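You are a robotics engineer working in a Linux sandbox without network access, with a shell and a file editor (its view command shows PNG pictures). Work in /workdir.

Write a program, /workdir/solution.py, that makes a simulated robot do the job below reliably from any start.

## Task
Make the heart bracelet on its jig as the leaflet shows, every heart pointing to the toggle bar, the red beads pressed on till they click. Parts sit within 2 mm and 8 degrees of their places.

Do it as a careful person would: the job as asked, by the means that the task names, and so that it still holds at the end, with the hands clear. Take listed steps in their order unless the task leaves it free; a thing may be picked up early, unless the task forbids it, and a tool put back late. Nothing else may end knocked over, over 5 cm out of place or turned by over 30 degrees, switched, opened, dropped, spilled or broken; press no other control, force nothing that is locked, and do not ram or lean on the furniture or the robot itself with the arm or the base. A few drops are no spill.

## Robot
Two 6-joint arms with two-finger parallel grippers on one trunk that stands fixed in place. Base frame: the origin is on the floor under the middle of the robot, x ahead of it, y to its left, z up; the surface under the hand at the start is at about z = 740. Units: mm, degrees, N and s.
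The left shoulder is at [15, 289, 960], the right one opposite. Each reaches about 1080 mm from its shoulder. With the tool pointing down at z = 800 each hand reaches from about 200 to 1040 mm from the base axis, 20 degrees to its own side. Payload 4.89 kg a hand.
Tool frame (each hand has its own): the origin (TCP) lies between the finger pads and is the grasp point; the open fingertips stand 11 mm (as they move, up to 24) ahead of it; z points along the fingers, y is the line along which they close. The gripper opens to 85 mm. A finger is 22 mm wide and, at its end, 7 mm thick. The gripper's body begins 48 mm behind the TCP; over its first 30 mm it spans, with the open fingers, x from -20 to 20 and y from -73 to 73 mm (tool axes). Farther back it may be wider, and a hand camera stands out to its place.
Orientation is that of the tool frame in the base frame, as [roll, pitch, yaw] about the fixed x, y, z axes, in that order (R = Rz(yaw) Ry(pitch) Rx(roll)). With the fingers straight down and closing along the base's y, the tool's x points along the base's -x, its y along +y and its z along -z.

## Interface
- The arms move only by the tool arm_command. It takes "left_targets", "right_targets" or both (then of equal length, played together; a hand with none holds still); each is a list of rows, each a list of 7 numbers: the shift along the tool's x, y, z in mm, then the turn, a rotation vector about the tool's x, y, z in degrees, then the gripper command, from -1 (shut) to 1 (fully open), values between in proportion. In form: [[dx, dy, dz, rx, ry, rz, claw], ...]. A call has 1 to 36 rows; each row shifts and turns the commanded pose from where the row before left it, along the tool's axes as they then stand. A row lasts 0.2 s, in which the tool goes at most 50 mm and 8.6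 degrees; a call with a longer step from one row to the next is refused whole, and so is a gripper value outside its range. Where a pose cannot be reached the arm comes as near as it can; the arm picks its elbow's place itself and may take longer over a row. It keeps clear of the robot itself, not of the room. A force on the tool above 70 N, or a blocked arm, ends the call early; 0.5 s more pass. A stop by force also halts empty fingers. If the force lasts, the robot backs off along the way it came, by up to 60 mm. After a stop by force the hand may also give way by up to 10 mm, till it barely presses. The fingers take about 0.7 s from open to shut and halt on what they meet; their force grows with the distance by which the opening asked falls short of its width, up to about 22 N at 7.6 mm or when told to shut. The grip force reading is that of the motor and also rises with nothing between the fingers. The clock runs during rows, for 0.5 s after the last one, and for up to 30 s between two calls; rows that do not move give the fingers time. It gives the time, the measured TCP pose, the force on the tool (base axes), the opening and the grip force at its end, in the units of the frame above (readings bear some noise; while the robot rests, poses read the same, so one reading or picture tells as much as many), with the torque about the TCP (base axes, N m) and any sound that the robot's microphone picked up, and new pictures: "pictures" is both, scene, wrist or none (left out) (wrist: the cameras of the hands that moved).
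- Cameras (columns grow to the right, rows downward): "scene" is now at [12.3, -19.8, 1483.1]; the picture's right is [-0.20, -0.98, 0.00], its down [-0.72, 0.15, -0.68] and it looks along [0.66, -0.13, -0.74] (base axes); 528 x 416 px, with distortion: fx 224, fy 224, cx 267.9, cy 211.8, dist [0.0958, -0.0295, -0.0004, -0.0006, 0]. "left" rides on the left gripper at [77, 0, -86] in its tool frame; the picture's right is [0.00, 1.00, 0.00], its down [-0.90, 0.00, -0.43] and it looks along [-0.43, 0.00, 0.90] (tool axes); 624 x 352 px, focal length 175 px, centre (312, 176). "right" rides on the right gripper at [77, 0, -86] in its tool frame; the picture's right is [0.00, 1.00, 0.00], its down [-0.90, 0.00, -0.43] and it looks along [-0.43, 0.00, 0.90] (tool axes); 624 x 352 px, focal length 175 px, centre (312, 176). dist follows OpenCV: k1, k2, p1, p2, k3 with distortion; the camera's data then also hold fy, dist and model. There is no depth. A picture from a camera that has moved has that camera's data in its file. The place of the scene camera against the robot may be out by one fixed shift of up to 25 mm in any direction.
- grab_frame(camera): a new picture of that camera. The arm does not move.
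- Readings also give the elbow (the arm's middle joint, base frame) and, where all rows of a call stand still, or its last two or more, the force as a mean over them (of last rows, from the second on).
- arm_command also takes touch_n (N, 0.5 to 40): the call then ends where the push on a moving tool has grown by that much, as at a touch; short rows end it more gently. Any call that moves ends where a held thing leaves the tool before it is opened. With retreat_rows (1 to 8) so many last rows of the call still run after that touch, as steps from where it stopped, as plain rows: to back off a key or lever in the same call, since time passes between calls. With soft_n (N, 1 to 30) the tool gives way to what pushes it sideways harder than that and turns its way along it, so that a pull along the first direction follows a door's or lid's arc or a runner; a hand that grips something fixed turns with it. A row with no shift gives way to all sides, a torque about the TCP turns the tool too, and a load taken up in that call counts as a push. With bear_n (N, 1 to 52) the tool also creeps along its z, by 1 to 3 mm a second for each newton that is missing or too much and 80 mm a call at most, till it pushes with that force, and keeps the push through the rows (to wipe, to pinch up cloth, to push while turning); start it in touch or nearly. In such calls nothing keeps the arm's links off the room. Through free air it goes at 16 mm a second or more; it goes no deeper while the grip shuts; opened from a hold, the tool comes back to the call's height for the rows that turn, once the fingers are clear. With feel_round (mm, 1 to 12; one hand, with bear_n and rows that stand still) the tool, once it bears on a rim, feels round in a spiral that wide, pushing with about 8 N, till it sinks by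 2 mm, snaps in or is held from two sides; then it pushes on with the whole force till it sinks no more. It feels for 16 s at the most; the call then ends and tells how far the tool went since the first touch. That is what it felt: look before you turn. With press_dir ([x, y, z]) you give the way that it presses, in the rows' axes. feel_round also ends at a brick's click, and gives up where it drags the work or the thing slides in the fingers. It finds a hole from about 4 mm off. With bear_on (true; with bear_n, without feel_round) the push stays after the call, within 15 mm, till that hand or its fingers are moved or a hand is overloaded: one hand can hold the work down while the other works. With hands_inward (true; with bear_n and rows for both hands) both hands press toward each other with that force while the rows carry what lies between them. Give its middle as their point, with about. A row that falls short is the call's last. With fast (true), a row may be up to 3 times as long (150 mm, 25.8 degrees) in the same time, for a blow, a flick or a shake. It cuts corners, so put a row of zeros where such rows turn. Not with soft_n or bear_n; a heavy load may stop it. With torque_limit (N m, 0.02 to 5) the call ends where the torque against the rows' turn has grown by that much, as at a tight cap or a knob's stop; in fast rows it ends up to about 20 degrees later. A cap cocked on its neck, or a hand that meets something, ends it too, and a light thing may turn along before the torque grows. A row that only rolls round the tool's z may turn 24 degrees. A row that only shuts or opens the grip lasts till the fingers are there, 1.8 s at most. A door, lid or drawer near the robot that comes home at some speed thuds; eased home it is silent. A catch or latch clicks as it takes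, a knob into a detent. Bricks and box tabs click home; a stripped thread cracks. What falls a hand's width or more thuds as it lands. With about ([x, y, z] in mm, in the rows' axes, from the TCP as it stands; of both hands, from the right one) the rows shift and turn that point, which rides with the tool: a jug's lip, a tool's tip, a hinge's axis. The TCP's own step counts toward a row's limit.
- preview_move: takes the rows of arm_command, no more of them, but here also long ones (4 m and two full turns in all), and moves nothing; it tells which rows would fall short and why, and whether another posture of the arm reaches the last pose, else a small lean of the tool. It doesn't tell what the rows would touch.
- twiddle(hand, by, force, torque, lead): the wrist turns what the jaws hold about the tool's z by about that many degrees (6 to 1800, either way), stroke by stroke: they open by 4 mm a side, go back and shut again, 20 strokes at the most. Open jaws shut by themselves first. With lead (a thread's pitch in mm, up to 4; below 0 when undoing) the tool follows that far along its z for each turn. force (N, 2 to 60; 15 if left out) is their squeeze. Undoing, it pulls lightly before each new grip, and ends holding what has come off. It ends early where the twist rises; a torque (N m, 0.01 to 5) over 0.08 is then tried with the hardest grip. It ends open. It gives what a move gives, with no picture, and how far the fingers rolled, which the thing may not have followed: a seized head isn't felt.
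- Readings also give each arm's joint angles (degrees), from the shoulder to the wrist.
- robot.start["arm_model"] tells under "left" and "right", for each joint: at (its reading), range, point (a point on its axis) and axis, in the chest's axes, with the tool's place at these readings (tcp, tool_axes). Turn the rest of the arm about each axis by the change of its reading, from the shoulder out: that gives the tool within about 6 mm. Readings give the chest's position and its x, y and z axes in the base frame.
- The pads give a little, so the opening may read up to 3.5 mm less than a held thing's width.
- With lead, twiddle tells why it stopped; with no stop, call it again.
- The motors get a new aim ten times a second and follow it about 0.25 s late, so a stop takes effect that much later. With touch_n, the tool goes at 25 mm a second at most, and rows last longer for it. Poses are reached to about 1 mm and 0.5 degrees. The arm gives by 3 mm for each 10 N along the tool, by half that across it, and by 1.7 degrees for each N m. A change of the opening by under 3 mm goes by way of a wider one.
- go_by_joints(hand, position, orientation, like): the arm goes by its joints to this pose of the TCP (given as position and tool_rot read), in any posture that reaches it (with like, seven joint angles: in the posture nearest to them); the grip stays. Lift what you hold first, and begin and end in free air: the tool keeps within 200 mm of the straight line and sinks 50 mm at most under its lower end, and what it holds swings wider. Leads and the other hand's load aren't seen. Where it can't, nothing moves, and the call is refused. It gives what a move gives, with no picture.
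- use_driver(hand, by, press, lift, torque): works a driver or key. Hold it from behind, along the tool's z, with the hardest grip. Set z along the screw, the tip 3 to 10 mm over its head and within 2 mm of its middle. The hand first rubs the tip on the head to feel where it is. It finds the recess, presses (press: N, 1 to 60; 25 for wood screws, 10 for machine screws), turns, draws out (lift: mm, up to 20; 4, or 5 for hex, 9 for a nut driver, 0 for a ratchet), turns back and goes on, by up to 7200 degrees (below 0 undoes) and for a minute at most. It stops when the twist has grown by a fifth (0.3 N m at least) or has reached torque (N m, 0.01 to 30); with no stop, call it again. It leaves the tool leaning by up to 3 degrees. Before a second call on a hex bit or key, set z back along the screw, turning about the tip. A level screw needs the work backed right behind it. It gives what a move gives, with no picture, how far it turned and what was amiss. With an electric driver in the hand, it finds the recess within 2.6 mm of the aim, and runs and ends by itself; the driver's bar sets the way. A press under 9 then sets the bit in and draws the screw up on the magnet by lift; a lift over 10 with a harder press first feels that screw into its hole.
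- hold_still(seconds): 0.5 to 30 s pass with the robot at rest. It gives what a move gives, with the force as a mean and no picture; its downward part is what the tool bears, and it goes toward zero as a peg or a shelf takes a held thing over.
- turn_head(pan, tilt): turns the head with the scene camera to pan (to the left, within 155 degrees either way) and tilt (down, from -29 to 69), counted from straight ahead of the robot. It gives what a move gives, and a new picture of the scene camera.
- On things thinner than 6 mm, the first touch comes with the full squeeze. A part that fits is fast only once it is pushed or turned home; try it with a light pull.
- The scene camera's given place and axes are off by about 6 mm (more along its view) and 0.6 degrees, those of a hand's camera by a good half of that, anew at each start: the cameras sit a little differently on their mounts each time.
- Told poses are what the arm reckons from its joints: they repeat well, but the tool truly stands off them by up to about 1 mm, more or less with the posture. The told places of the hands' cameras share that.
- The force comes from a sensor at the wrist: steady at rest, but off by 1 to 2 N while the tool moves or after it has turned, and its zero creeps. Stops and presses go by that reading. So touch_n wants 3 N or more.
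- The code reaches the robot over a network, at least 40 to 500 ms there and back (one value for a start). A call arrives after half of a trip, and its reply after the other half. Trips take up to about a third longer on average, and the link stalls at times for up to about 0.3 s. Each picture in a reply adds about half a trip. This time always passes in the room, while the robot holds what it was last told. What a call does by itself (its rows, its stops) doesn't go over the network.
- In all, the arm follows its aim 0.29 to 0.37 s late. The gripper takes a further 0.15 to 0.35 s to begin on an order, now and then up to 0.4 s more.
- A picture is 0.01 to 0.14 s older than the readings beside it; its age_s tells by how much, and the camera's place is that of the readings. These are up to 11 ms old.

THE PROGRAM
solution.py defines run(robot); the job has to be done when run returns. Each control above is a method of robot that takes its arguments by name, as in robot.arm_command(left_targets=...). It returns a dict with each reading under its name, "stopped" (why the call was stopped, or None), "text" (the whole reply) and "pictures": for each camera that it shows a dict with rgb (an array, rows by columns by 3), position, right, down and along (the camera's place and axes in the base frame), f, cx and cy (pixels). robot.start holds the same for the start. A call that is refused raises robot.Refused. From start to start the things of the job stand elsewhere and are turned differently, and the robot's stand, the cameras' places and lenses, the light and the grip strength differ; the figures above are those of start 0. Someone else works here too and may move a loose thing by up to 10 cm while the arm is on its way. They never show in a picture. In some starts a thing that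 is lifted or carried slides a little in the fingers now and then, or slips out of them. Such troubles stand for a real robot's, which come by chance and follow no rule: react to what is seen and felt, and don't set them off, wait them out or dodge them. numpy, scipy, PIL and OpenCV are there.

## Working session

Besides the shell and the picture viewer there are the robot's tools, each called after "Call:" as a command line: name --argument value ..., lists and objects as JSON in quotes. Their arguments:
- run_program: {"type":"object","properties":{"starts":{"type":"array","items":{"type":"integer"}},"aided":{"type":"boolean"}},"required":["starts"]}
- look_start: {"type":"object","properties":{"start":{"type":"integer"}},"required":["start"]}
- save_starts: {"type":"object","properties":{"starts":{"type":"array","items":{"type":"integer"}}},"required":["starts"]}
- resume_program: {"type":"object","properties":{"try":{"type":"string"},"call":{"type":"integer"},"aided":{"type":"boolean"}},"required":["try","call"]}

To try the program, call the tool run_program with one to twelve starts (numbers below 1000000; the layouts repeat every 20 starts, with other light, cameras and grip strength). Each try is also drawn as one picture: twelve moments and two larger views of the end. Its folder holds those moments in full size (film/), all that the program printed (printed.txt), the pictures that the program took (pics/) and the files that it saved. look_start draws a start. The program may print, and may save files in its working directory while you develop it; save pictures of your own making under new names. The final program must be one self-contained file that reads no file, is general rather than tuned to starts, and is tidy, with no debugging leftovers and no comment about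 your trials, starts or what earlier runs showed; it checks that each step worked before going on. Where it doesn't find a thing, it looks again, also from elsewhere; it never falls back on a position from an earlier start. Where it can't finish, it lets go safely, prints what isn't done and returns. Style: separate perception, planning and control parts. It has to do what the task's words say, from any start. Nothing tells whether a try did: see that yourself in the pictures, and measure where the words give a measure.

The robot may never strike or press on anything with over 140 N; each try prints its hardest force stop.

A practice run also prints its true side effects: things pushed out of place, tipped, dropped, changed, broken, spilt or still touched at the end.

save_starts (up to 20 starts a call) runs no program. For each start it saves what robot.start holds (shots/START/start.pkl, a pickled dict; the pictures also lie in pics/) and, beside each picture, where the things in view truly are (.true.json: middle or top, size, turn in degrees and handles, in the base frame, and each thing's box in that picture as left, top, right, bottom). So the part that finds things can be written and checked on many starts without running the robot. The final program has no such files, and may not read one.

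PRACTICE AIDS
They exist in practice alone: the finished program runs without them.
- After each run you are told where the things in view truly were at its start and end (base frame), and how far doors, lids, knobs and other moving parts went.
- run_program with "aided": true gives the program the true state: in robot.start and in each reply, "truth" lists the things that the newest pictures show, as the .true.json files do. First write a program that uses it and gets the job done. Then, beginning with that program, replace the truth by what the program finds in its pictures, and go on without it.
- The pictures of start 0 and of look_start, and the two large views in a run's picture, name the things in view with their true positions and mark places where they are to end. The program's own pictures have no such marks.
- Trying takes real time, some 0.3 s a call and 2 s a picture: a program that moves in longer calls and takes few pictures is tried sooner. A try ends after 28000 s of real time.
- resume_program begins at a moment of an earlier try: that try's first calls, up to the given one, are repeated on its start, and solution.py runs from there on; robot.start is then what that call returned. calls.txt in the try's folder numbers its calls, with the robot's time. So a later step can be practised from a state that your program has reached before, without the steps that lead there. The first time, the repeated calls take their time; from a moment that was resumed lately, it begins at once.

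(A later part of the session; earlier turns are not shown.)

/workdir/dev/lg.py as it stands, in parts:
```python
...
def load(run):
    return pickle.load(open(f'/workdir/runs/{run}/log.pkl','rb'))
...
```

```bash
cd /workdir; for s in 1 3 4 6 12 17 18; do echo == $s; grep -E "^(stud|gold|silver|cop|ring|bar|bead)|held|set " runs/011_start$s/printed.txt | grep -v "^t=" | sed -e 's/link stud//; s/heart link//; s/cap bead//; s/  */ /g' | paste - - - | cut -c1-260; done
```

```text
== 1
stud0 d=[0. 0. 0.] yaw=-90.0 tilt=0 z=[759.0, 772.0]	 held d=[ -6.14 0.26 -22.5 ] yaw=-90.0 tilt=1 z=[783.0, 796.0]	 set d=[0. 0. 0.] yaw=-90.0 tilt=0 z=[777.0, 790.0]
stud1 d=[0. 0. 0.] yaw=-90.0 tilt=0 z=[759.0, 772.0]	 held d=[ -6.54 0.66 -22.3 ] yaw=-90.0 tilt=0 z=[783.0, 796.0]	 set d=[0. 0. 0.] yaw=-90.0 tilt=0 z=[777.0, 790.0]
stud2 d=[0. 0. 0.] yaw=-90.0 tilt=0 z=[759.0, 772.0]	 held d=[ -7.14 0.76 -22.8 ] yaw=-90.0 tilt=1 z=[782.0, 795.0]	 set d=[0. 0. 0.] yaw=-90.0 tilt=0 z=[777.0, 790.0]
stud3 d=[0. 0. 0.] yaw=-90.0 tilt=0 z=[759.0, 772.0]	 held d=[ -6.14 0.86 -22.6 ] yaw=-90.0 tilt=0 z=[783.0, 796.0]	 set d=[0. 0. 0.] yaw=-90.0 tilt=0 z=[777.0, 790.0]
stud4 d=[0. 0. 0.] yaw=-90.0 tilt=0 z=[759.0, 772.0]	 held d=[ -5.94 0.36 -22.6 ] yaw=-90.0 tilt=1 z=[783.0, 796.0]	 set d=[0. 0. 0.] yaw=-90.0 tilt=0 z=[777.0, 790.0]
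stud5 d=[0. 0. 0.] yaw=-90.0 tilt=0 z=[759.0, 772.0]	 held d=[ -6.14 0.06 -22.6 ] yaw=-90.0 tilt=1 z=[783.0, 796.0]	 set d=[0. 0. 0.] yaw=-90.0 tilt=0 z=[777.0, 790.0]
gold1 gold d=[0. 0. 0.] yaw=180.0 tilt=0 z=[761.0, 763.0]	 held gold d=[ 0.14 -5.9 -21.5 ] yaw=-90.0 tilt=0 z=[792.0, 794.0]	 set gold d=[0. 0. 0.] yaw=-90.0 tilt=0 z=[779.0, 781.0]
silver silver d=[0. 0. 0.] yaw=180.0 tilt=0 z=[761.0, 763.0]	 held silver d=[ 0.14 -5.9 -21.7 ] yaw=-90.0 tilt=0 z=[792.0, 794.0]	 set silver d=[1. 0. 0.] yaw=-90.0 tilt=0 z=[779.0, 781.0]
gold2 gold d=[0. 0. 0.] yaw=180.0 tilt=0 z=[761.0, 763.0]	 held gold d=[ 0.44 -6.4 -21.2 ] yaw=-90.0 tilt=0 z=[792.0, 794.0]	 set gold d=[0. 0. 0.] yaw=-90.0 tilt=0 z=[779.0, 781.0]
cop1 copper d=[0. 0. 0.] yaw=180.0 tilt=0 z=[761.0, 763.0]	 held copper d=[ 0.04 -6.6 -21.3 ] yaw=-90.0 tilt=0 z=[792.0, 794.0]	 set copper d=[ 0. 0. -0.2] yaw=-90.0 tilt=0 z=[781.0, 783.0]
cop2 copper d=[0. 0. 0.] yaw=180.0 tilt=0 z=[761.0, 763.0]	 held copper d=[ 0.24 -6.2 -20.5 ] yaw=-90.0 tilt=0 z=[793.0, 795.0]	 set copper d=[ 1. 0. -0.2] yaw=-90.0 tilt=0 z=[781.0, 783.0]
ring toggle ring d=[0. 0. 0.] yaw=180.0 tilt=0 z=[761.0, 763.0]	 held toggle ring d=[ 0.74 -3.6 -20.8 ] yaw=89.0 tilt=1 z=[792.0, 794.0]	 set toggle ring d=[ 0. 1. -0.2] yaw=89.0 tilt=0 z=[781.0, 783.0]
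bar toggle bar d=[0. 0. 0.] yaw=-180.0 tilt=0 z=[761.0, 763.0]	 held toggle bar d=[ 0.74 9.9 -20.7 ] yaw=-91.0 tilt=1 z=[792.0, 794.0]	 set toggle bar d=[ 1. -0.1 -0.2] yaw=-91.0 tilt=0 z=[781.0, 783.0]
bead0 d=[0. 0. 0.] yaw=-90.0 tilt=0 z=[761.0, 771.0]	 held d=[ -2.94 0.26 -21.7 ] yaw=-90.0 tilt=0 z=[792.0, 802.0]	 set d=[0. 0. 0.] yaw=-90.0 tilt=0 z=[783.0, 793.0]
bead1 d=[0. 0. 0.] yaw=-90.0 tilt=0 z=[761.0, 771.0]	 held d=[ -3.24 0.46 -21.6 ] yaw=-90.0 tilt=0 z=[792.0, 802.0]	 set d=[0. 0. 0.] yaw=-90.0 tilt=0 z=[783.0, 793.0]
bead2 d=[0. 0. 0.] yaw=-90.0 tilt=0 z=[761.0, 771.0]	 held d=[ -2.84 0.56 -20.9 ] yaw=-90.0 tilt=0 z=[792.0, 802.0]	 set d=[0. 0. 0.] yaw=-90.0 tilt=0 z=[783.0, 793.0]
bead3 d=[-25. 284. 22.] yaw=-90.0 tilt=0 z=[783.0, 793.0]	 held d=[ -8.64 41.16 -41.7 ] yaw=-85.0 tilt=0 z=[785.0, 795.0]	 set d=[-4. 55. 2.] yaw=-85.0 tilt=0 z=[785.0, 795.0]
bead4 d=[-29. 343. 24.] yaw=-85.0 tilt=0 z=[785.0, 795.0]	 held d=[-18.44 145.16 -76.7 ] yaw=-77.0 tilt=0 z=[785.0, 795.0]	 set d=[ -5. 136. 2.] yaw=-77.0 tilt=0 z=[785.0, 795.0]
bead5 d=[-30. 428. 24.] yaw=-77.0 tilt=0 z=[785.0, 795.0]	 held d=[-14.54 159.56 -44.1 ] yaw=179.0 tilt=145 z=[776.0, 793.0]	 set d=[ -7. 161. -3.] yaw=179.0 tilt=145 z=[776.0, 793.0]
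== 3
stud0 d=[0. 0. 0.] yaw=-90.0 tilt=0 z=[759.0, 772.0]	 held d=[ -5.5 -0.28 -23.2 ] yaw=-90.0 tilt=1 z=[783.0, 796.0]	 set d=[0. 0. 0.] yaw=-90.0 tilt=0 z=[777.0, 790.0]
stud1 d=[0. 0. 0.] yaw=-90.0 tilt=0 z=[759.0, 772.0]	 held d=[ -6.3 -0.58 -22.8 ] yaw=-90.0 tilt=0 z=[782.0, 795.0]	 set d=[0. 0. 0.] yaw=-90.0 tilt=0 z=[777.0, 790.0]
stud2 d=[0. 0. 0.] yaw=-90.0 tilt=0 z=[759.0, 772.0]	 held d=[ -6.2 -0.78 -22.4 ] yaw=-90.0 tilt=1 z=[782.0, 795.0]	 set d=[0. 0. 0.] yaw=-90.0 tilt=0 z=[777.0, 790.0]
stud3 d=[0. 0. 0.] yaw=-90.0 tilt=0 z=[759.0, 772.0]	 held d=[ -5.8 -0.78 -22.4 ] yaw=-90.0 tilt=1 z=[783.0, 796.0]	 set d=[0. 0. 0.] yaw=-90.0 tilt=0 z=[777.0, 790.0]
stud4 d=[0. 0. 0.] yaw=-90.0 tilt=0 z=[759.0, 772.0]	 held d=[ -5.4 -0.48 -22.7 ] yaw=-75.0 tilt=1 z=[783.0, 796.0]	 set d=[0. 0. 0.] yaw=-75.0 tilt=0 z=[777.0, 790.0]
stud5 d=[0. 0. 0.] yaw=-90.0 tilt=0 z=[759.0, 772.0]	 held d=[ -6.2 0.22 -22.5 ] yaw=-90.0 tilt=1 z=[782.0, 796.0]	 set d=[0. 0. 0.] yaw=-90.0 tilt=0 z=[777.0, 790.0]
gold1 gold d=[0. 0. 0.] yaw=-180.0 tilt=0 z=[761.0, 763.0]	 held gold d=[ -0.82 -8.18 -20.6 ] yaw=-95.0 tilt=0 z=[792.0, 794.0]	 set gold d=[-1. 1. 6.] yaw=-95.0 tilt=17 z=[777.0, 794.0]
silver silver d=[0. 0. 0.] yaw=-180.0 tilt=0 z=[761.0, 763.0]	 held silver d=[ -0.22 -6.38 -20.8 ] yaw=-90.0 tilt=1 z=[793.0, 795.0]	 set silver d=[ 0. -1. 0.] yaw=-90.0 tilt=0 z=[779.0, 781.0]
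gold2 gold d=[0. 0. 0.] yaw=-180.0 tilt=0 z=[761.0, 763.0]	 held gold d=[ -6.72 70.02 -59.2 ] yaw=-120.0 tilt=0 z=[763.0, 765.0]	 set gold d=[-29. 79. -16.] yaw=-120.0 tilt=0 z=[763.0, 765.0]
cop1 copper d=[0. 0. 0.] yaw=-180.0 tilt=0 z=[761.0, 763.0]	 held copper d=[ 5.98 91.82 -60.4 ] yaw=-180.0 tilt=0 z=[761.0, 763.0]	 set copper d=[ 25. 193. -20.2] yaw=-180.0 tilt=0 z=[761.0, 763.0]
cop2 copper d=[0. 0. 0.] yaw=-180.0 tilt=0 z=[761.0, 763.0]	 held copper d=[ 72.08 202.32 -54.4 ] yaw=-180.0 tilt=0 z=[761.0, 763.0]	 set copper d=[ 25. 257. -20.2] yaw=-180.0 tilt=0 z=[761.0, 763.0]
ring toggle ring d=[0. 0. 0.] yaw=-180.0 tilt=0 z=[761.0, 763.0]	 held none	 set none
bar toggle bar d=[0. 0. 0.] yaw=-180.0 tilt=0 z=[761.0, 763.0]	 held toggle bar d=[ -6.82 210.82 -63.7 ] yaw=123.0 tilt=180 z=[749.0, 751.0]	 set toggle bar d=[-43. 240.9 -32.2] yaw=123.0 tilt=180 z=[749.0, 751.0]
bead0 d=[0. 0. 0.] yaw=-90.0 tilt=0 z=[761.0, 771.0]	 held d=[ -3.5 -0.48 -21.7 ] yaw=-90.0 tilt=0 z=[792.0, 802.0]	 set d=[0. 0. 1.] yaw=-89.0 tilt=3 z=[783.0, 794.0]
bead1 d=[ 0. -8. 0.] yaw=-33.0 tilt=0 z=[761.0, 771.0]	 held d=[ -2.5 0.22 -21.7 ] yaw=-31.0 tilt=1 z=[792.0, 802.0]	 set d=[0. 0. 0.] yaw=-30.0 tilt=0 z=[783.0, 793.0]
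bead2 d=[0. 0. 0.] yaw=-90.0 tilt=0 z=[761.0, 771.0]	 held d=[ -3.2 -0.28 -21. ] yaw=-90.0 tilt=0 z=[792.0, 802.0]	 set d=[0. 0. 0.] yaw=-90.0 tilt=0 z=[783.0, 793.0]
bead3 d=[0. 0. 0.] yaw=-90.0 tilt=0 z=[761.0, 771.0]	 held d=[ -2.4 -0.58 -22.2 ] yaw=-90.0 tilt=0 z=[792.0, 802.0]	 set d=[0. 0. 0.] yaw=-90.0 tilt=0 z=[783.0, 793.0]
bead4 d=[0. 0. 0.] yaw=-90.0 tilt=0 z=[761.0, 771.0]	 held d=[ -2.4 -0.28 -22.1 ] yaw=-90.0 tilt=0 z=[792.0, 802.0]	 set d=[0. 0. 0.] yaw=-90.0 tilt=0 z=[783.0, 793.0]
bead5 d=[0. 0. 0.] yaw=-90.0 tilt=0 z=[761.0, 771.0]	 held d=[ -2.6 31.92 -31.2 ] yaw=-90.0 tilt=0 z=[783.0, 793.0]	 set d=[ 0. 32. 0.] yaw=-90.0 tilt=0 z=[783.0, 793.0]
== 4
stud0 d=[0. 0. 0.] yaw=-90.0 tilt=0 z=[759.0, 772.0]	 held d=[ 142.85 -122.51 -57.7 ] yaw=-90.0 tilt=0 z=[759.0, 772.0]	 set d=[ -55. -240. -18.] yaw=-90.0 tilt=0 z=[759.0, 772.0]
stud1 d=[0. 0. 0.] yaw=-90.0 tilt=0 z=[759.0, 772.0]	 held d=[ 71.35 -289.01 -72.5 ] yaw=-90.0 tilt=0 z=[759.0, 772.0]	 set d=[ -55. -208. -18.] yaw=-90.0 tilt=0 z=[759.0, 772.0]
stud2 d=[ 0. 36. 0.] yaw=-90.0 tilt=0 z=[759.0, 772.0]	 held d=[ 71.65 -289.01 -82.8 ] yaw=-90.0 tilt=0 z=[759.0, 772.0]	 set d=[ -55. -176. -18.] yaw=-90.0 tilt=0 z=[759.0, 772.0]
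stud3 d=[ 0. 72. 0.] yaw=-90.0 tilt=0 z=[759.0, 772.0]	 held d=[ 70.75 -288.71 -82.5 ] yaw=-90.0 tilt=0 z=[759.0, 772.0]	 set d=[ -55. -144. -18.] yaw=-90.0 tilt=0 z=[759.0, 772.0]
stud4 d=[ 0. 108. 0.] yaw=-90.0 tilt=0 z=[759.0, 772.0]	 held d=[ 69.25 -291.71 -67. ] yaw=-90.0 tilt=0 z=[759.0, 772.0]	 set d=[ -55. -112. -18.] yaw=-90.0 tilt=0 z=[759.0, 772.0]
stud5 d=[ 0. 144. 0.] yaw=-90.0 tilt=0 z=[759.0, 772.0]	 held d=[ 79.25 -299.11 -73. ] yaw=-90.0 tilt=0 z=[759.0, 772.0]	 set d=[-55. -80. -18.] yaw=-90.0 tilt=0 z=[759.0, 772.0]
gold1 gold d=[0. 0. 0.] yaw=-180.0 tilt=0 z=[761.0, 763.0]	 held gold d=[-73.58 205.94 -60. ] yaw=-180.0 tilt=0 z=[761.0, 763.0]	 set gold d=[-55. 131. -18.] yaw=-180.0 tilt=0 z=[761.0, 763.0]
silver silver d=[0. 0. 0.] yaw=-180.0 tilt=0 z=[761.0, 763.0]	 held silver d=[ 6.32 175.64 -62.4 ] yaw=-180.0 tilt=0 z=[761.0, 763.0]	 set silver d=[ 25. 165. -18.] yaw=-180.0 tilt=0 z=[761.0, 763.0]
gold2 gold d=[0. 0. 0.] yaw=-180.0 tilt=0 z=[761.0, 763.0]	 held gold d=[-73.48 205.54 -62. ] yaw=-180.0 tilt=0 z=[761.0, 763.0]	 set gold d=[-55. 259. -18.] yaw=-180.0 tilt=0 z=[761.0, 763.0]
cop1 copper d=[0. 0. 0.] yaw=-180.0 tilt=0 z=[761.0, 763.0]	 held copper d=[ 6.62 235.24 -62.3 ] yaw=-180.0 tilt=0 z=[761.0, 763.0]	 set copper d=[ 25. 193. -20.2] yaw=-180.0 tilt=0 z=[761.0, 763.0]
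cop2 copper d=[0. 0. 0.] yaw=-180.0 tilt=0 z=[761.0, 763.0]	 held copper d=[ 6.52 235.44 -62.5 ] yaw=-180.0 tilt=0 z=[761.0, 763.0]	 set copper d=[ 25. 257. -20.2] yaw=-180.0 tilt=0 z=[761.0, 763.0]
ring toggle ring d=[0. 0. 0.] yaw=180.0 tilt=0 z=[761.0, 763.0]	 held toggle ring d=[-81.68 325.44 -64.3 ] yaw=180.0 tilt=0 z=[761.0, 763.0]	 set toggle ring d=[-55. 226. -20.2] yaw=180.0 tilt=0 z=[761.0, 763.0]
bar toggle bar d=[0. 0. 0.] yaw=-180.0 tilt=0 z=[761.0, 763.0]	 held toggle bar d=[-211.98 106.04 -55.1 ] yaw=-180.0 tilt=0 z=[761.0, 763.0]	 set toggle bar d=[-53. 221.9 -20.2] yaw=-180.0 tilt=0 z=[761.0, 763.0]
bead0 none		
== 6
stud0 d=[0. 0. 0.] yaw=-90.0 tilt=0 z=[759.0, 772.0]	 held d=[ -6. 0.63 -23. ] yaw=-90.0 tilt=1 z=[783.0, 796.0]	 set d=[0. 0. 0.] yaw=-90.0 tilt=0 z=[777.0, 790.0]
stud1 d=[0. 0. 0.] yaw=-90.0 tilt=0 z=[759.0, 772.0]	 held d=[ -6.2 0.13 -23.1 ] yaw=-90.0 tilt=0 z=[783.0, 796.0]	 set d=[0. 0. 0.] yaw=-90.0 tilt=0 z=[777.0, 790.0]
stud2 d=[0. 0. 0.] yaw=-90.0 tilt=0 z=[759.0, 772.0]	 held d=[ -6.4 0.03 -23. ] yaw=-90.0 tilt=0 z=[783.0, 796.0]	 set d=[0. 0. 0.] yaw=-90.0 tilt=0 z=[777.0, 790.0]
stud3 d=[0. 0. 0.] yaw=-90.0 tilt=0 z=[759.0, 772.0]	 held d=[ -6.3 0.33 -23.2 ] yaw=-90.0 tilt=0 z=[783.0, 796.0]	 set d=[0. 0. 0.] yaw=-90.0 tilt=0 z=[777.0, 790.0]
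stud4 d=[0. 0. 0.] yaw=-90.0 tilt=0 z=[759.0, 772.0]	 held d=[ -6.2 0.43 -22.3 ] yaw=-90.0 tilt=0 z=[783.0, 796.0]	 set d=[0. 0. 0.] yaw=-90.0 tilt=0 z=[777.0, 790.0]
stud5 d=[0. 0. 0.] yaw=-90.0 tilt=0 z=[759.0, 772.0]	 held d=[ -5.9 0.13 -22.6 ] yaw=-90.0 tilt=0 z=[783.0, 796.0]	 set d=[0. 0. 0.] yaw=-90.0 tilt=0 z=[777.0, 790.0]
gold1 gold d=[0. 0. 0.] yaw=180.0 tilt=0 z=[761.0, 763.0]	 held gold d=[ 0.62 -7.54 -21.3 ] yaw=-90.0 tilt=0 z=[792.0, 794.0]	 set gold d=[ 0. -1. 0.] yaw=-90.0 tilt=0 z=[779.0, 781.0]
silver silver d=[0. 0. 0.] yaw=-180.0 tilt=0 z=[761.0, 763.0]	 held silver d=[ 0.82 -7.34 -21.7 ] yaw=-90.0 tilt=0 z=[791.0, 794.0]	 set silver d=[0. 0. 0.] yaw=-90.0 tilt=0 z=[779.0, 781.0]
gold2 gold d=[0. 0. 0.] yaw=180.0 tilt=0 z=[761.0, 763.0]	 held gold d=[ 0.62 -7.44 -21.2 ] yaw=-90.0 tilt=0 z=[791.0, 793.0]	 set gold d=[ 0. -1. 0.] yaw=-90.0 tilt=0 z=[779.0, 781.0]
cop1 copper d=[0. 0. 0.] yaw=180.0 tilt=0 z=[761.0, 763.0]	 held copper d=[ 0.22 -8.24 -21.3 ] yaw=-90.0 tilt=0 z=[792.0, 794.0]	 set copper d=[ 1. -1. -0.2] yaw=-90.0 tilt=0 z=[781.0, 783.0]
cop2 copper d=[0. 0. 0.] yaw=-180.0 tilt=0 z=[761.0, 763.0]	 held copper d=[ 0.32 -6.74 -21.6 ] yaw=-90.0 tilt=1 z=[792.0, 794.0]	 set copper d=[ 1. -1. -0.2] yaw=-90.0 tilt=0 z=[781.0, 783.0]
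ring toggle ring d=[0. 0. 0.] yaw=-180.0 tilt=0 z=[761.0, 763.0]	 held toggle ring d=[ 1.02 -2.24 -21.3 ] yaw=90.0 tilt=1 z=[792.0, 794.0]	 set toggle ring d=[ 0. 0. -0.2] yaw=89.0 tilt=0 z=[781.0, 783.0]
bar toggle bar d=[0. 0. 0.] yaw=-180.0 tilt=0 z=[761.0, 763.0]	 held toggle bar d=[ 1.22 9.96 -20.6 ] yaw=-91.0 tilt=0 z=[792.0, 794.0]	 set toggle bar d=[ 1. -0.1 -0.2] yaw=-90.0 tilt=0 z=[781.0, 783.0]
bead0 d=[0. 0. 0.] yaw=-90.0 tilt=0 z=[761.0, 771.0]	 held d=[ -3.1 -0.17 -20.9 ] yaw=-90.0 tilt=0 z=[793.0, 803.0]	 set d=[0. 0. 0.] yaw=-90.0 tilt=0 z=[783.0, 793.0]
bead1 d=[0. 0. 0.] yaw=-90.0 tilt=0 z=[761.0, 771.0]	 held d=[ -2.4 -0.17 -21.7 ] yaw=-90.0 tilt=0 z=[792.0, 802.0]	 set d=[0. 0. 0.] yaw=-90.0 tilt=0 z=[783.0, 793.0]
bead2 d=[0. 0. 0.] yaw=-90.0 tilt=0 z=[761.0, 771.0]	 held d=[ -3. -0.27 -21.2 ] yaw=-90.0 tilt=0 z=[792.0, 802.0]	 set d=[0. 0. 0.] yaw=-90.0 tilt=0 z=[783.0, 793.0]
bead3 d=[-25. 284. 22.] yaw=-90.0 tilt=0 z=[783.0, 793.0]	 held d=[ -8.4 49.73 -48.4 ] yaw=81.0 tilt=138 z=[777.0, 793.0]	 set d=[-2. 53. -3.] yaw=81.0 tilt=138 z=[778.0, 793.0]
bead4 d=[-27. 341. 19.] yaw=81.0 tilt=138 z=[778.0, 793.0]	 held d=[ -9.5 103.03 -46.2 ] yaw=117.0 tilt=147 z=[777.0, 793.0]	 set d=[ -3. 106. -3.] yaw=117.0 tilt=147 z=[777.0, 793.0]
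bead5 d=[-28. 398. 19.] yaw=117.0 tilt=147 z=[777.0, 793.0]	 held d=[ -3.9 177.03 -61.4 ] yaw=97.0 tilt=180 z=[781.0, 791.0]	 set d=[-74. 152. -34.] yaw=115.0 tilt=0 z=[749.0, 759.0]
== 12
stud0 d=[0. 0. 0.] yaw=-90.0 tilt=0 z=[759.0, 772.0]	 held d=[-101.83 -400.86 -27.5 ] yaw=-90.0 tilt=0 z=[759.0, 772.0]	 set d=[ -55. -240. -18.] yaw=-90.0 tilt=0 z=[759.0, 772.0]
stud1 d=[0. 0. 0.] yaw=-90.0 tilt=0 z=[759.0, 772.0]	 held d=[ -40.03 -470.36 -50.7 ] yaw=-90.0 tilt=0 z=[759.0, 772.0]	 set d=[ -55. -208. -18.] yaw=-90.0 tilt=0 z=[759.0, 772.0]
stud2 d=[ 0. 36. 0.] yaw=-90.0 tilt=0 z=[759.0, 772.0]	 held d=[ -38.93 -470.46 -64.3 ] yaw=-90.0 tilt=0 z=[759.0, 772.0]	 set d=[ -55. -176. -18.] yaw=-90.0 tilt=0 z=[759.0, 772.0]
stud3 d=[ 0. 72. 0.] yaw=-90.0 tilt=0 z=[759.0, 772.0]	 held d=[ -37.03 -471.76 -73.7 ] yaw=-90.0 tilt=0 z=[759.0, 772.0]	 set d=[ -55. -144. -18.] yaw=-90.0 tilt=0 z=[759.0, 772.0]
stud4 d=[ 0. 108. 0.] yaw=-90.0 tilt=0 z=[759.0, 772.0]	 held d=[ -33.93 -475.46 -86.9 ] yaw=-90.0 tilt=0 z=[759.0, 772.0]	 set d=[ -55. -112. -18.] yaw=-90.0 tilt=0 z=[759.0, 772.0]
stud5 d=[ 0. 144. 0.] yaw=-90.0 tilt=0 z=[759.0, 772.0]	 held d=[ -32.83 -475.76 -101.4 ] yaw=-90.0 tilt=0 z=[759.0, 772.0]	 set d=[-55. -80. -18.] yaw=-90.0 tilt=0 z=[759.0, 772.0]
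gold1 gold d=[0. 0. 0.] yaw=-180.0 tilt=0 z=[761.0, 763.0]	 held gold d=[ 175.4 -101.94 -186.4 ] yaw=-180.0 tilt=0 z=[761.0, 763.0]	 set gold d=[-55. 131. -18.] yaw=-180.0 tilt=0 z=[761.0, 763.0]
silver silver d=[0. 0. 0.] yaw=-180.0 tilt=0 z=[761.0, 763.0]	 held silver d=[ 273.8 111.76 -152.6 ] yaw=-180.0 tilt=0 z=[761.0, 763.0]	 set silver d=[ 25. 165. -18.] yaw=-180.0 tilt=0 z=[761.0, 763.0]
gold2 gold d=[0. 0. 0.] yaw=-180.0 tilt=0 z=[761.0, 763.0]	 held gold d=[ 198.8 143.86 -116.9 ] yaw=-180.0 tilt=0 z=[761.0, 763.0]	 set gold d=[-55. 259. -18.] yaw=-180.0 tilt=0 z=[761.0, 763.0]
cop1 copper d=[0. 0. 0.] yaw=-180.0 tilt=0 z=[761.0, 763.0]	 held copper d=[187. 173.86 -93.8 ] yaw=-180.0 tilt=0 z=[761.0, 763.0]	 set copper d=[ 25. 193. -20.2] yaw=-180.0 tilt=0 z=[761.0, 763.0]
cop2 copper d=[0. 0. 0.] yaw=-180.0 tilt=0 z=[761.0, 763.0]	 held copper d=[138.9 150.06 -92.5 ] yaw=-180.0 tilt=0 z=[761.0, 763.0]	 set copper d=[ 25. 257. -20.2] yaw=-180.0 tilt=0 z=[761.0, 763.0]
ring toggle ring d=[0. 0. 0.] yaw=-180.0 tilt=0 z=[761.0, 763.0]	 held toggle ring d=[176.5 90.36 -69.9 ] yaw=-180.0 tilt=0 z=[761.0, 763.0]	 set toggle ring d=[-55. 226. -20.2] yaw=-180.0 tilt=0 z=[761.0, 763.0]
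bar toggle bar d=[0. 0. 0.] yaw=-180.0 tilt=0 z=[761.0, 763.0]	 held toggle bar d=[-179.7 -587.34 -65.5 ] yaw=-180.0 tilt=0 z=[761.0, 763.0]	 set toggle bar d=[-53. 221.9 -20.2] yaw=-180.0 tilt=0 z=[761.0, 763.0]
bead0 none		
== 17
stud0 d=[0. 0. 0.] yaw=-90.0 tilt=0 z=[759.0, 772.0]	 held d=[ -6.39 -0.11 -22.9 ] yaw=-90.0 tilt=0 z=[783.0, 796.0]	 set d=[0. 0. 0.] yaw=-90.0 tilt=0 z=[777.0, 790.0]
stud1 d=[0. 0. 0.] yaw=-90.0 tilt=0 z=[759.0, 772.0]	 held d=[ -6.69 -0.41 -21.9 ] yaw=-64.0 tilt=0 z=[783.0, 796.0]	 set d=[0. 0. 0.] yaw=-65.0 tilt=0 z=[777.0, 790.0]
stud2 d=[0. 0. 0.] yaw=-90.0 tilt=0 z=[759.0, 772.0]	 held d=[ -5.79 0.69 -22.6 ] yaw=-90.0 tilt=1 z=[783.0, 796.0]	 set d=[0. 0. 0.] yaw=-90.0 tilt=0 z=[777.0, 790.0]
stud3 d=[0. 0. 0.] yaw=-90.0 tilt=0 z=[759.0, 772.0]	 held d=[ -6.09 -0.31 -23.1 ] yaw=-90.0 tilt=0 z=[783.0, 796.0]	 set d=[0. 0. 0.] yaw=-90.0 tilt=0 z=[777.0, 790.0]
stud4 d=[0. 0. 0.] yaw=-90.0 tilt=0 z=[759.0, 772.0]	 held d=[ -5.99 -0.01 -22.7 ] yaw=-90.0 tilt=0 z=[783.0, 796.0]	 set d=[0. 0. 0.] yaw=-90.0 tilt=0 z=[777.0, 790.0]
stud5 d=[0. 0. 0.] yaw=-90.0 tilt=0 z=[759.0, 772.0]	 held d=[ -6.19 0.49 -22.6 ] yaw=-59.0 tilt=0 z=[783.0, 796.0]	 set d=[0. 0. 0.] yaw=-59.0 tilt=0 z=[777.0, 790.0]
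gold1 gold d=[0. 0. 0.] yaw=-180.0 tilt=0 z=[761.0, 763.0]	 held gold d=[ 0.61 -7.02 -21.4 ] yaw=-90.0 tilt=1 z=[791.0, 794.0]	 set gold d=[1. 0. 0.] yaw=-90.0 tilt=0 z=[779.0, 781.0]
silver silver d=[0. 0. 0.] yaw=-180.0 tilt=0 z=[761.0, 763.0]	 held silver d=[ -0.09 -7.12 -20.7 ] yaw=-90.0 tilt=1 z=[792.0, 794.0]	 set silver d=[0. 0. 0.] yaw=-91.0 tilt=0 z=[779.0, 781.0]
gold2 gold d=[0. 0. 0.] yaw=-180.0 tilt=0 z=[761.0, 763.0]	 held gold d=[ 0.51 -6.52 -21. ] yaw=-90.0 tilt=1 z=[791.0, 794.0]	 set gold d=[ 0. -1. 0.] yaw=-90.0 tilt=0 z=[779.0, 781.0]
cop1 copper d=[0. 0. 0.] yaw=-180.0 tilt=0 z=[761.0, 763.0]	 held copper d=[ 0.01 -7.02 -21.7 ] yaw=-90.0 tilt=1 z=[792.0, 794.0]	 set copper d=[ 0. 0. -0.2] yaw=-90.0 tilt=0 z=[781.0, 783.0]
cop2 copper d=[0. 0. 0.] yaw=-180.0 tilt=0 z=[761.0, 763.0]	 held copper d=[ 0.01 -6.82 -20.9 ] yaw=-90.0 tilt=1 z=[791.0, 794.0]	 set copper d=[ 0. 0. -0.2] yaw=-91.0 tilt=0 z=[781.0, 783.0]
ring toggle ring d=[0. 0. 0.] yaw=-180.0 tilt=0 z=[761.0, 763.0]	 held toggle ring d=[ 0.71 -4.92 -21. ] yaw=90.0 tilt=1 z=[792.0, 794.0]	 set toggle ring d=[ 0. 0. -0.2] yaw=90.0 tilt=0 z=[781.0, 783.0]
bar toggle bar d=[0. 0. 0.] yaw=-180.0 tilt=0 z=[761.0, 763.0]	 held toggle bar d=[ -0.09 9.98 -21.8 ] yaw=-90.0 tilt=1 z=[792.0, 795.0]	 set toggle bar d=[ 1. -0.1 -0.2] yaw=-90.0 tilt=0 z=[781.0, 783.0]
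bead0 d=[0. 0. 0.] yaw=-90.0 tilt=0 z=[761.0, 771.0]	 held d=[ -3.09 -0.11 -20. ] yaw=-66.0 tilt=1 z=[794.0, 804.0]	 set d=[0. 0. 0.] yaw=-67.0 tilt=0 z=[783.0, 793.0]
bead1 d=[0. 0. 0.] yaw=-90.0 tilt=0 z=[761.0, 771.0]	 held d=[ -2.99 -0.21 -21.3 ] yaw=-90.0 tilt=0 z=[792.0, 802.0]	 set d=[0. 0. 0.] yaw=-90.0 tilt=0 z=[783.0, 793.0]
bead2 d=[0. 0. 0.] yaw=-90.0 tilt=0 z=[761.0, 771.0]	 held d=[ -3.19 0.59 -21. ] yaw=-90.0 tilt=0 z=[792.0, 802.0]	 set d=[0. 0. 0.] yaw=-90.0 tilt=0 z=[783.0, 793.0]
bead3 d=[-25. 284. 22.] yaw=-90.0 tilt=0 z=[783.0, 793.0]	 held d=[ -6.59 32.89 -44.2 ] yaw=-90.0 tilt=0 z=[783.0, 793.0]	 set d=[-2. 50. 0.] yaw=-90.0 tilt=0 z=[783.0, 793.0]
bead4 d=[-27. 338. 22.] yaw=-90.0 tilt=0 z=[783.0, 793.0]	 held d=[-10.59 91.49 -70. ] yaw=-85.0 tilt=0 z=[783.0, 793.0]	 set d=[-2. 94. 0.] yaw=-85.0 tilt=0 z=[783.0, 793.0]
bead5 d=[-27. 386. 22.] yaw=-85.0 tilt=0 z=[783.0, 793.0]	 held d=[-12.29 144.99 -71.2 ] yaw=-85.0 tilt=0 z=[785.0, 795.0]	 set d=[ -2. 137. 2.] yaw=-85.0 tilt=0 z=[785.0, 795.0]
== 18
stud0 d=[0. 0. 0.] yaw=-90.0 tilt=0 z=[759.0, 772.0]	 held d=[ -5.72 0.88 -23. ] yaw=-90.0 tilt=1 z=[783.0, 796.0]	 set d=[0. 0. 0.] yaw=-90.0 tilt=0 z=[777.0, 790.0]
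stud1 d=[0. 0. 0.] yaw=-90.0 tilt=0 z=[759.0, 772.0]	 held d=[ -5.52 0.88 -21.6 ] yaw=-67.0 tilt=0 z=[783.0, 796.0]	 set d=[0. 0. 0.] yaw=-64.0 tilt=0 z=[777.0, 790.0]
stud2 d=[0. 0. 0.] yaw=-90.0 tilt=0 z=[759.0, 772.0]	 held d=[ -5.82 0.28 -22.4 ] yaw=-90.0 tilt=1 z=[783.0, 796.0]	 set d=[0. 0. 0.] yaw=-90.0 tilt=0 z=[777.0, 790.0]
stud3 d=[0. 0. 0.] yaw=-90.0 tilt=0 z=[759.0, 772.0]	 held d=[ -6.12 0.78 -23.2 ] yaw=-90.0 tilt=1 z=[783.0, 796.0]	 set d=[0. 0. 0.] yaw=-90.0 tilt=0 z=[777.0, 790.0]
stud4 d=[0. 0. 0.] yaw=-90.0 tilt=0 z=[759.0, 772.0]	 held d=[ -6.02 0.48 -23.6 ] yaw=-90.0 tilt=1 z=[783.0, 796.0]	 set d=[0. 0. 0.] yaw=-89.0 tilt=0 z=[777.0, 790.0]
stud5 d=[0. 0. 0.] yaw=-90.0 tilt=0 z=[759.0, 772.0]	 held d=[ -6.02 0.48 -22.9 ] yaw=-90.0 tilt=1 z=[783.0, 796.0]	 set d=[0. 0. 0.] yaw=-90.0 tilt=0 z=[777.0, 790.0]
gold1 gold d=[0. 0. 0.] yaw=180.0 tilt=0 z=[761.0, 763.0]	 held gold d=[ 0.1 -6.01 -20.2 ] yaw=-90.0 tilt=0 z=[792.0, 794.0]	 set gold d=[1. 0. 0.] yaw=-90.0 tilt=0 z=[779.0, 781.0]
silver silver d=[0. 0. 0.] yaw=180.0 tilt=0 z=[761.0, 763.0]	 held silver d=[ -0.5 -5.81 -20.5 ] yaw=-90.0 tilt=1 z=[792.0, 795.0]	 set silver d=[0. 1. 0.] yaw=-90.0 tilt=0 z=[779.0, 781.0]
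gold2 gold d=[0. 0. 0.] yaw=180.0 tilt=0 z=[761.0, 763.0]	 held gold d=[ -0.2 -6.01 -21.4 ] yaw=-90.0 tilt=1 z=[792.0, 795.0]	 set gold d=[0. 0. 0.] yaw=-90.0 tilt=0 z=[779.0, 781.0]
cop1 copper d=[0. 0. 0.] yaw=180.0 tilt=0 z=[761.0, 763.0]	 held copper d=[ 0.1 -4.81 -20.4 ] yaw=-90.0 tilt=1 z=[792.0, 794.0]	 set copper d=[ 0. 0. -0.2] yaw=-90.0 tilt=0 z=[781.0, 783.0]
cop2 copper d=[0. 0. 0.] yaw=180.0 tilt=0 z=[761.0, 763.0]	 held copper d=[ -0.4 -6.11 -20.6 ] yaw=-90.0 tilt=1 z=[792.0, 795.0]	 set copper d=[ 0. 1. -0.2] yaw=-90.0 tilt=0 z=[781.0, 783.0]
ring toggle ring d=[0. 0. 0.] yaw=-180.0 tilt=0 z=[761.0, 763.0]	 held toggle ring d=[ -1.4 -5.41 -18.1 ] yaw=70.0 tilt=4 z=[793.0, 797.0]	 set toggle ring d=[-4. -1. -0.2] yaw=59.0 tilt=0 z=[781.0, 783.0]
bar toggle bar d=[0. 0. 0.] yaw=-180.0 tilt=0 z=[761.0, 763.0]	 held toggle bar d=[ 0.7 10.59 -20.6 ] yaw=-90.0 tilt=1 z=[793.0, 795.0]	 set toggle bar d=[ 0. 0.9 -0.2] yaw=-91.0 tilt=0 z=[781.0, 783.0]
bead0 d=[0. 0. 0.] yaw=-90.0 tilt=0 z=[761.0, 771.0]	 held d=[ -3.92 0.78 -21.5 ] yaw=-90.0 tilt=0 z=[793.0, 803.0]	 set d=[0. 0. 0.] yaw=-90.0 tilt=0 z=[783.0, 793.0]
bead1 d=[0. 0. 0.] yaw=-90.0 tilt=0 z=[761.0, 771.0]	 held d=[ -2.52 0.38 -21.1 ] yaw=-90.0 tilt=0 z=[792.0, 802.0]	 set d=[0. 0. 0.] yaw=-90.0 tilt=0 z=[783.0, 793.0]
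bead2 d=[0. 0. 0.] yaw=-90.0 tilt=0 z=[761.0, 771.0]	 held d=[ -2.12 0.68 -20.9 ] yaw=-90.0 tilt=0 z=[792.0, 802.0]	 set d=[0. 0. 0.] yaw=-90.0 tilt=0 z=[783.0, 793.0]
bead3 d=[-25. 284. 22.] yaw=-90.0 tilt=0 z=[783.0, 793.0]	 held d=[-13.42 51.28 -70.9 ] yaw=-90.0 tilt=0 z=[783.0, 793.0]	 set d=[ 0. 41. 0.] yaw=-90.0 tilt=0 z=[783.0, 793.0]
bead4 d=[-25. 329. 22.] yaw=-90.0 tilt=0 z=[783.0, 793.0]	 held d=[-13.12 81.98 -69.4 ] yaw=-55.0 tilt=0 z=[785.0, 795.0]	 set d=[ 0. 73. 2.] yaw=-55.0 tilt=0 z=[785.0, 795.0]
bead5 d=[-25. 365. 24.] yaw=-55.0 tilt=0 z=[785.0, 795.0]	 held d=[-10.12 48.08 -23.8 ] yaw=-54.0 tilt=0 z=[785.0, 795.0]	 set d=[ -7. 124. 2.] yaw=-54.0 tilt=0 z=[785.0, 795.0]
```

```bash
cd /workdir; for s in 4 12; do echo == $s; head -14 runs/011_start$s/printed.txt | cut -c1-300; done; cat > dev/a2.py <<'E'
import sys; sys.path.insert(0,'dev')
from lg import *
for s in [4,12,6]:
    L=load(f'011_start{s}')
    print('=====',s)
    for tag,r in L[:19]:
        if tag=='calib': continue
        h='left' if 'left' in tag or tag=='start' else 'right'
        print(tag,r['time'],r[h+'_position'],r[h+'_tool_rot'],r[h+'_joint angles'],[l[:200] for l in r.get('text','').split('\n') if not l.startswith(('time','left','right','chest','head'))])
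E
python dev/a2.py
```

```text
== 4
cal left 33 [-1.76  5.01  1.16  0.16 -0.52 -0.42  0.32  0.04 -0.11 -0.03] z 5.099999999999909 rms [0.12 0.1 ]
cal right 34 [ -1.37  17.27 -38.97  -0.08  -0.51   0.71  -0.65  -2.51   0.69   0.02] z 40.5 rms [0.17 0.09]
stud0 link stud d=[0. 0. 0.] yaw=-90.0 tilt=0 z=[759.0, 772.0]
   fine 4 (95.8 -32.8) (84.7 -54.1) (63.3 -66.4) (41.3 -73.1)
t=60.2 r aim=[ 600.66 -260.8   829.99] pos=[631.6, -315.5, 834.4] rot=[-179.9, 0.1, -117.4] F=[ 0.88 -0.68  0.78] o=0.0 gf=18.6 
t=63.1 r aim=[686.6   -2.51 858.4 ] pos=[441.5, -120.0, 863.2] rot=[-179.8, 0.1, -117.4] F=[0.3 0.4 0.4] o=0.0 gf=19.1 
   held link stud d=[ 142.85 -122.51  -57.7 ] yaw=-90.0 tilt=0 z=[759.0, 772.0]
   fine 9 (-245.1 -117.5) (-242.8 -49.8) (-225.2 9.8) (-197.5 58.4) (-194.6 62.0) (-194.7 61.9) (-194.7 61.9) (-194.7 61.9) (-194.7 61.9)
t=76.6 r aim=[637.96  12.94 850.39] pos=[491.8, 59.3, 860.7] rot=[-179.9, 0.1, -117.4] F=[ 0.2 -0.1  0.4] o=0.0 gf=18.5 
   err [-194.8    61.81    8.3 ]
   set link stud d=[ -55. -240.  -18.] yaw=-90.0 tilt=0 z=[759.0, 772.0]
stud1 link stud d=[0. 0. 0.] yaw=-90.0 tilt=0 z=[759.0, 772.0]
   fine 4 (-78.4 325.2) (-77.3 325.0) (-77.3 325.1) (-77.3 325.1)
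t=88.7 r aim=[ 571.03 -197.26  840.87] pos=[513.0, 46.6, 878.0] rot=[-179.9, 0.1, -117.4] F=[ 0.55 -0.09  0.03] o=0.0 gf=18.7 
== 12
t=21.6 l aim=[690.  34. 798.] pos=[690.0, 34.5, 803.0] rot=[-179.8, 0.1, 180.0] F=[0.2 1.  0. ] o=0.0 gf=27.9 ['stopped in row 8 (left hand): the force on the tool changed by as much as was asked; the c']
cal left 32 [ 1.22 -0.48  8.65  0.15  0.03  0.38 -0.4   0.76 -0.1   0.02] z 0.2999999999999545 rms [0.11 0.14]
cal right 31 [ 2.48  2.58 -9.73  0.11  0.05 -0.13 -0.63  0.14 -0.16  0.01] z 4.699999999999932 rms [0.14 0.21]
stud0 link stud d=[0. 0. 0.] yaw=-90.0 tilt=0 z=[759.0, 772.0]
   fine 4 (100.5 356.9) (98.2 395.5) (97.9 397.2) (97.0 398.9)
t=53.3 r aim=[664.6  -90.18 792.74] pos=[737.4, 209.0, 796.0] rot=[179.9, -0.4, 15.9] F=[0.17 0.22 0.02] o=0.0 gf=29.8 
t=54.2 r aim=[792.4   50.14 820.  ] pos=[736.2, 211.0, 797.2] rot=[-180.0, -0.5, 15.9] F=[ 0.5 -0.2  0.1] o=0.0 gf=30.0 
   held link stud d=[-101.83 -400.86  -27.5 ] yaw=-90.0 tilt=0 z=[759.0, 772.0]
   fine 9 (-56.2 160.9) (-69.3 176.8) (-83.5 193.2) (-100.2 211.1) (-112.6 223.0) (-112.5 223.2) (-112.5 223.2) (-112.5 223.2) (-112.6 223.2)
t=63.4 r aim=[764.24 105.91 808.27] pos=[679.9, 273.2, 803.6] rot=[-179.3, -1.6, 16.0] F=[-0.1  0.9  0.3] o=0.0 gf=29.6 
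   err [-112.5   223.06  -10.4 ]
   set link stud d=[ -55. -240.  -18.] yaw=-90.0 tilt=0 z=[759.0, 772.0]
stud1 link stud d=[0. 0. 0.] yaw=-90.0 tilt=0 z=[759.0, 772.0]
   fine 4 (37.1 500.9) (35.4 503.3) (34.0 506.6) (34.0 506.4)
===== 4
start 0.0 [544.4, 137.0, 1042.9] [180.0, 0.1, -179.8] [16.5, 8.7, 0.0, 95.4, 104.2, 90.1, 16.7] []
survey_left 3.9 [640.2, 40.0, 919.3] [179.8, 0.0, -179.8] [22.1, 31.7, 0.0, 82.5, 114.0, 90.1, 22.3] []
cal_left_0_60 6.1 [699.6, -80.1, 821.5] [179.9, 0.1, -179.8] [28.6, 53.0, 0.0, 59.8, 112.9, 90.1, 28.7] []
cal_left_0_0 7.9 [640.2, -80.0, 822.1] [180.0, 0.2, -179.8] [30.7, 46.7, 0.0, 71.9, 118.8, 90.1, 30.9] []
cal_left_90_0 10.1 [640.4, -80.0, 822.0] [-179.9, 0.1, -89.9] [30.7, 46.8, 0.0, 71.7, 118.5, 90.1, 120.8] []
cal_left_90_50 12.0 [640.1, -30.3, 822.4] [-179.9, 0.0, -89.9] [27.3, 42.8, 0.0, 79.1, 122.0, 90.1, 117.4] []
cal_left_-90_50 14.8 [640.5, -60.8, 822.3] [-180.0, 0.1, -34.1] [29.4, 45.3, 0.0, 74.4, 119.6, 90.0, 175.3] []
cal_left_-90_0 16.5 [667.6, -77.9, 821.9] [-180.0, 0.2, -34.2] [29.5, 49.4, 0.0, 66.7, 115.9, 90.0, 175.3] []
survey_right 30.0 [639.7, -230.6, 919.9] [180.0, 0.0, -180.0] [5.4, 21.3, 0.0, 98.4, 119.7, 90.0, 5.4] []
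cal_right_0_60 31.8 [666.8, -175.4, 885.5] [176.4, 0.9, -179.6] [8.8, 28.1, 0.0, 94.3, 123.8, 86.5, 8.5] []
cal_right_0_0 33.4 [666.8, -175.1, 885.3] [176.1, 0.9, -179.7] [8.7, 28.1, 0.0, 94.4, 124.0, 86.3, 8.5] []
cal_right_90_0 34.8 [667.0, -175.3, 885.2] [176.1, 1.0, -179.0] [8.7, 28.1, 0.0, 94.4, 124.0, 86.3, 7.8] []
cal_right_90_50 36.2 [667.0, -175.3, 885.3] [176.2, 1.0, -179.0] [8.7, 28.1, 0.0, 94.4, 124.0, 86.3, 7.8] []
cal_right_-90_50 37.8 [663.6, -174.9, 884.1] [176.1, 0.7, 176.5] [8.9, 27.8, 0.0, 95.0, 124.4, 86.4, 12.4] []
cal_right_-90_0 39.7 [615.8, -176.6, 871.7] [176.7, 0.7, 170.7] [9.7, 23.7, 0.0, 103.9, 129.3, 87.1, 19.0] []
stud0_src 52.0 [704.9, -236.9, 878.6] [-179.9, 0.1, -117.4] [4.3, 31.3, 0.0, 89.9, 121.3, 90.0, -58.3] []
stud0_grip 60.2 [631.6, -315.5, 834.4] [-179.9, 0.1, -117.4] [-3.0, 25.0, 0.0, 108.3, 133.5, 90.0, -65.6] []
===== 12
start 0.0 [537.8, 158.4, 1060.7] [-180.0, 0.0, -180.0] [14.5, 6.0, 0.0, 95.8, 101.8, 90.0, 14.5] []
survey_left 2.9 [689.8, 89.8, 919.6] [179.9, -0.2, 180.0] [16.8, 34.0, 0.0, 78.6, 112.3, 90.0, 16.8] []
cal_left_0_60 4.8 [750.1, -30.5, 822.2] [180.0, 0.0, 180.0] [23.8, 54.8, 0.0, 56.2, 111.0, 90.0, 23.8] []
cal_left_0_0 6.1 [690.2, -30.2, 822.3] [180.0, 0.0, -179.9] [25.6, 47.8, 0.0, 69.7, 117.6, 90.0, 25.6] []
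cal_left_90_0 7.8 [690.3, -30.2, 822.2] [179.9, 0.0, -89.8] [25.6, 47.9, 0.0, 69.5, 117.3, 90.0, 115.8] []
cal_left_90_50 9.1 [689.7, 20.3, 822.2] [179.9, 0.0, -89.9] [22.0, 44.3, 0.0, 76.4, 120.6, 90.0, 112.1] []
cal_left_-90_50 14.6 [689.6, -80.1, 822.5] [-179.8, -0.1, 90.0] [28.9, 51.9, 0.0, 61.7, 113.4, 90.0, -61.2] []
cal_left_-90_0 16.1 [690.3, -30.0, 822.1] [-179.8, 0.0, 90.1] [25.5, 47.9, 0.0, 69.5, 117.2, 90.0, -64.4] []
survey_right 27.1 [689.7, -179.5, 919.8] [-179.8, -0.1, -179.9] [9.5, 29.2, 0.0, 86.4, 115.4, 90.1, 9.4] []
cal_right_0_60 29.0 [749.6, -29.9, 821.8] [-179.9, -0.1, -179.9] [19.8, 50.3, 0.0, 65.0, 115.2, 90.1, 19.7] []
cal_right_0_0 30.4 [690.3, -30.2, 822.2] [-179.9, 0.0, -179.9] [21.3, 43.7, 0.0, 77.5, 121.2, 90.1, 21.3] []
cal_right_90_0 32.1 [690.3, -30.4, 822.1] [179.8, 0.0, -90.2] [21.3, 43.7, 0.0, 77.4, 121.0, 89.9, -68.5] []
cal_right_90_50 33.4 [690.4, 19.5, 821.9] [179.8, -0.1, -90.3] [24.8, 47.2, 0.0, 71.0, 118.0, 90.0, -64.9] []
cal_right_-90_50 36.9 [689.5, -39.3, 822.4] [180.0, -0.3, 16.0] [20.7, 42.9, 0.0, 79.0, 122.2, 90.0, -175.3] []
cal_right_-90_0 38.0 [727.4, -27.8, 822.0] [179.9, 0.0, 15.9] [20.5, 47.8, 0.0, 69.7, 117.5, 90.1, -175.4] []
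stud0_src 47.6 [725.3, 90.1, 831.5] [179.7, 0.0, 15.9] [28.4, 56.6, 0.0, 51.2, 107.8, 90.3, -167.5] []
stud0_grip 53.3 [737.4, 209.0, 796.0] [179.9, -0.4, 15.9] [34.6, 84.0, 0.0, 1.2, 85.5, 90.2, -161.3] []
===== 6
start 0.0 [551.3, 105.4, 993.6] [-180.0, 0.0, 180.0] [19.3, 13.7, 0.0, 96.8, 110.5, 90.0, 19.4] []
survey_left 3.0 [639.4, 40.4, 919.4] [179.9, -0.1, 180.0] [22.1, 31.6, 0.0, 82.5, 113.9, 90.1, 22.1] []
cal_left_0_60 5.0 [700.5, -80.2, 821.9] [179.9, 0.0, 180.0] [28.5, 53.1, 0.0, 59.6, 112.7, 90.0, 28.5] []
cal_left_0_0 6.6 [640.6, -79.9, 822.0] [-180.0, 0.1, 180.0] [30.7, 46.8, 0.0, 71.7, 118.6, 90.0, 30.7] []
cal_left_90_0 8.6 [639.8, -79.7, 821.8] [-180.0, 0.1, -90.0] [30.7, 46.8, 0.0, 71.8, 118.5, 90.0, 120.7] []
cal_left_90_50 10.1 [640.6, -29.7, 822.2] [-180.0, 0.0, -90.1] [27.3, 42.9, 0.0, 79.0, 121.9, 90.0, 117.2] []
cal_left_-90_50 15.9 [640.0, -130.3, 822.0] [179.8, -0.1, 90.0] [33.9, 51.2, 0.0, 63.3, 114.6, 90.2, -56.1] []
cal_left_-90_0 17.5 [640.2, -80.1, 822.0] [179.8, -0.1, 90.0] [30.7, 46.7, 0.0, 71.8, 118.7, 90.2, -59.2] []
survey_right 29.7 [639.4, -229.9, 919.7] [-179.9, -0.1, 180.0] [5.5, 21.4, 0.0, 98.3, 119.6, 90.1, 5.5] []
cal_right_0_60 31.8 [699.3, -79.8, 822.0] [180.0, -0.1, 180.0] [17.4, 41.7, 0.0, 81.2, 122.8, 90.0, 17.3] []
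cal_right_0_0 33.4 [639.5, -80.2, 822.1] [180.0, 0.0, 180.0] [18.9, 35.8, 0.0, 92.0, 127.9, 90.0, 18.9] []
cal_right_90_0 35.4 [639.4, -80.1, 822.1] [179.9, 0.0, -90.0] [18.9, 35.9, 0.0, 91.9, 127.7, 89.9, -71.1] []
cal_right_90_50 37.0 [639.7, -29.9, 822.3] [179.9, 0.0, -90.1] [22.9, 38.8, 0.0, 86.5, 125.2, 90.0, -67.1] []
cal_right_-90_50 42.8 [640.1, -130.5, 822.2] [179.8, -0.2, 90.2] [14.5, 33.2, 0.0, 96.7, 130.1, 89.9, 104.3] []
cal_right_-90_0 44.4 [639.8, -80.3, 821.9] [179.9, -0.1, 90.3] [18.8, 35.8, 0.0, 92.2, 128.2, 89.9, 108.6] []
stud0_src 53.5 [610.1, -240.4, 820.1] [179.7, 0.1, -179.8] [4.6, 26.2, 0.0, 109.3, 135.6, 89.7, 4.4] []
stud0_grip 60.7 [591.2, -239.6, 787.9] [179.8, 0.1, -179.8] [4.8, 27.9, 0.0, 113.4, 141.4, 89.8, 4.6] []
```

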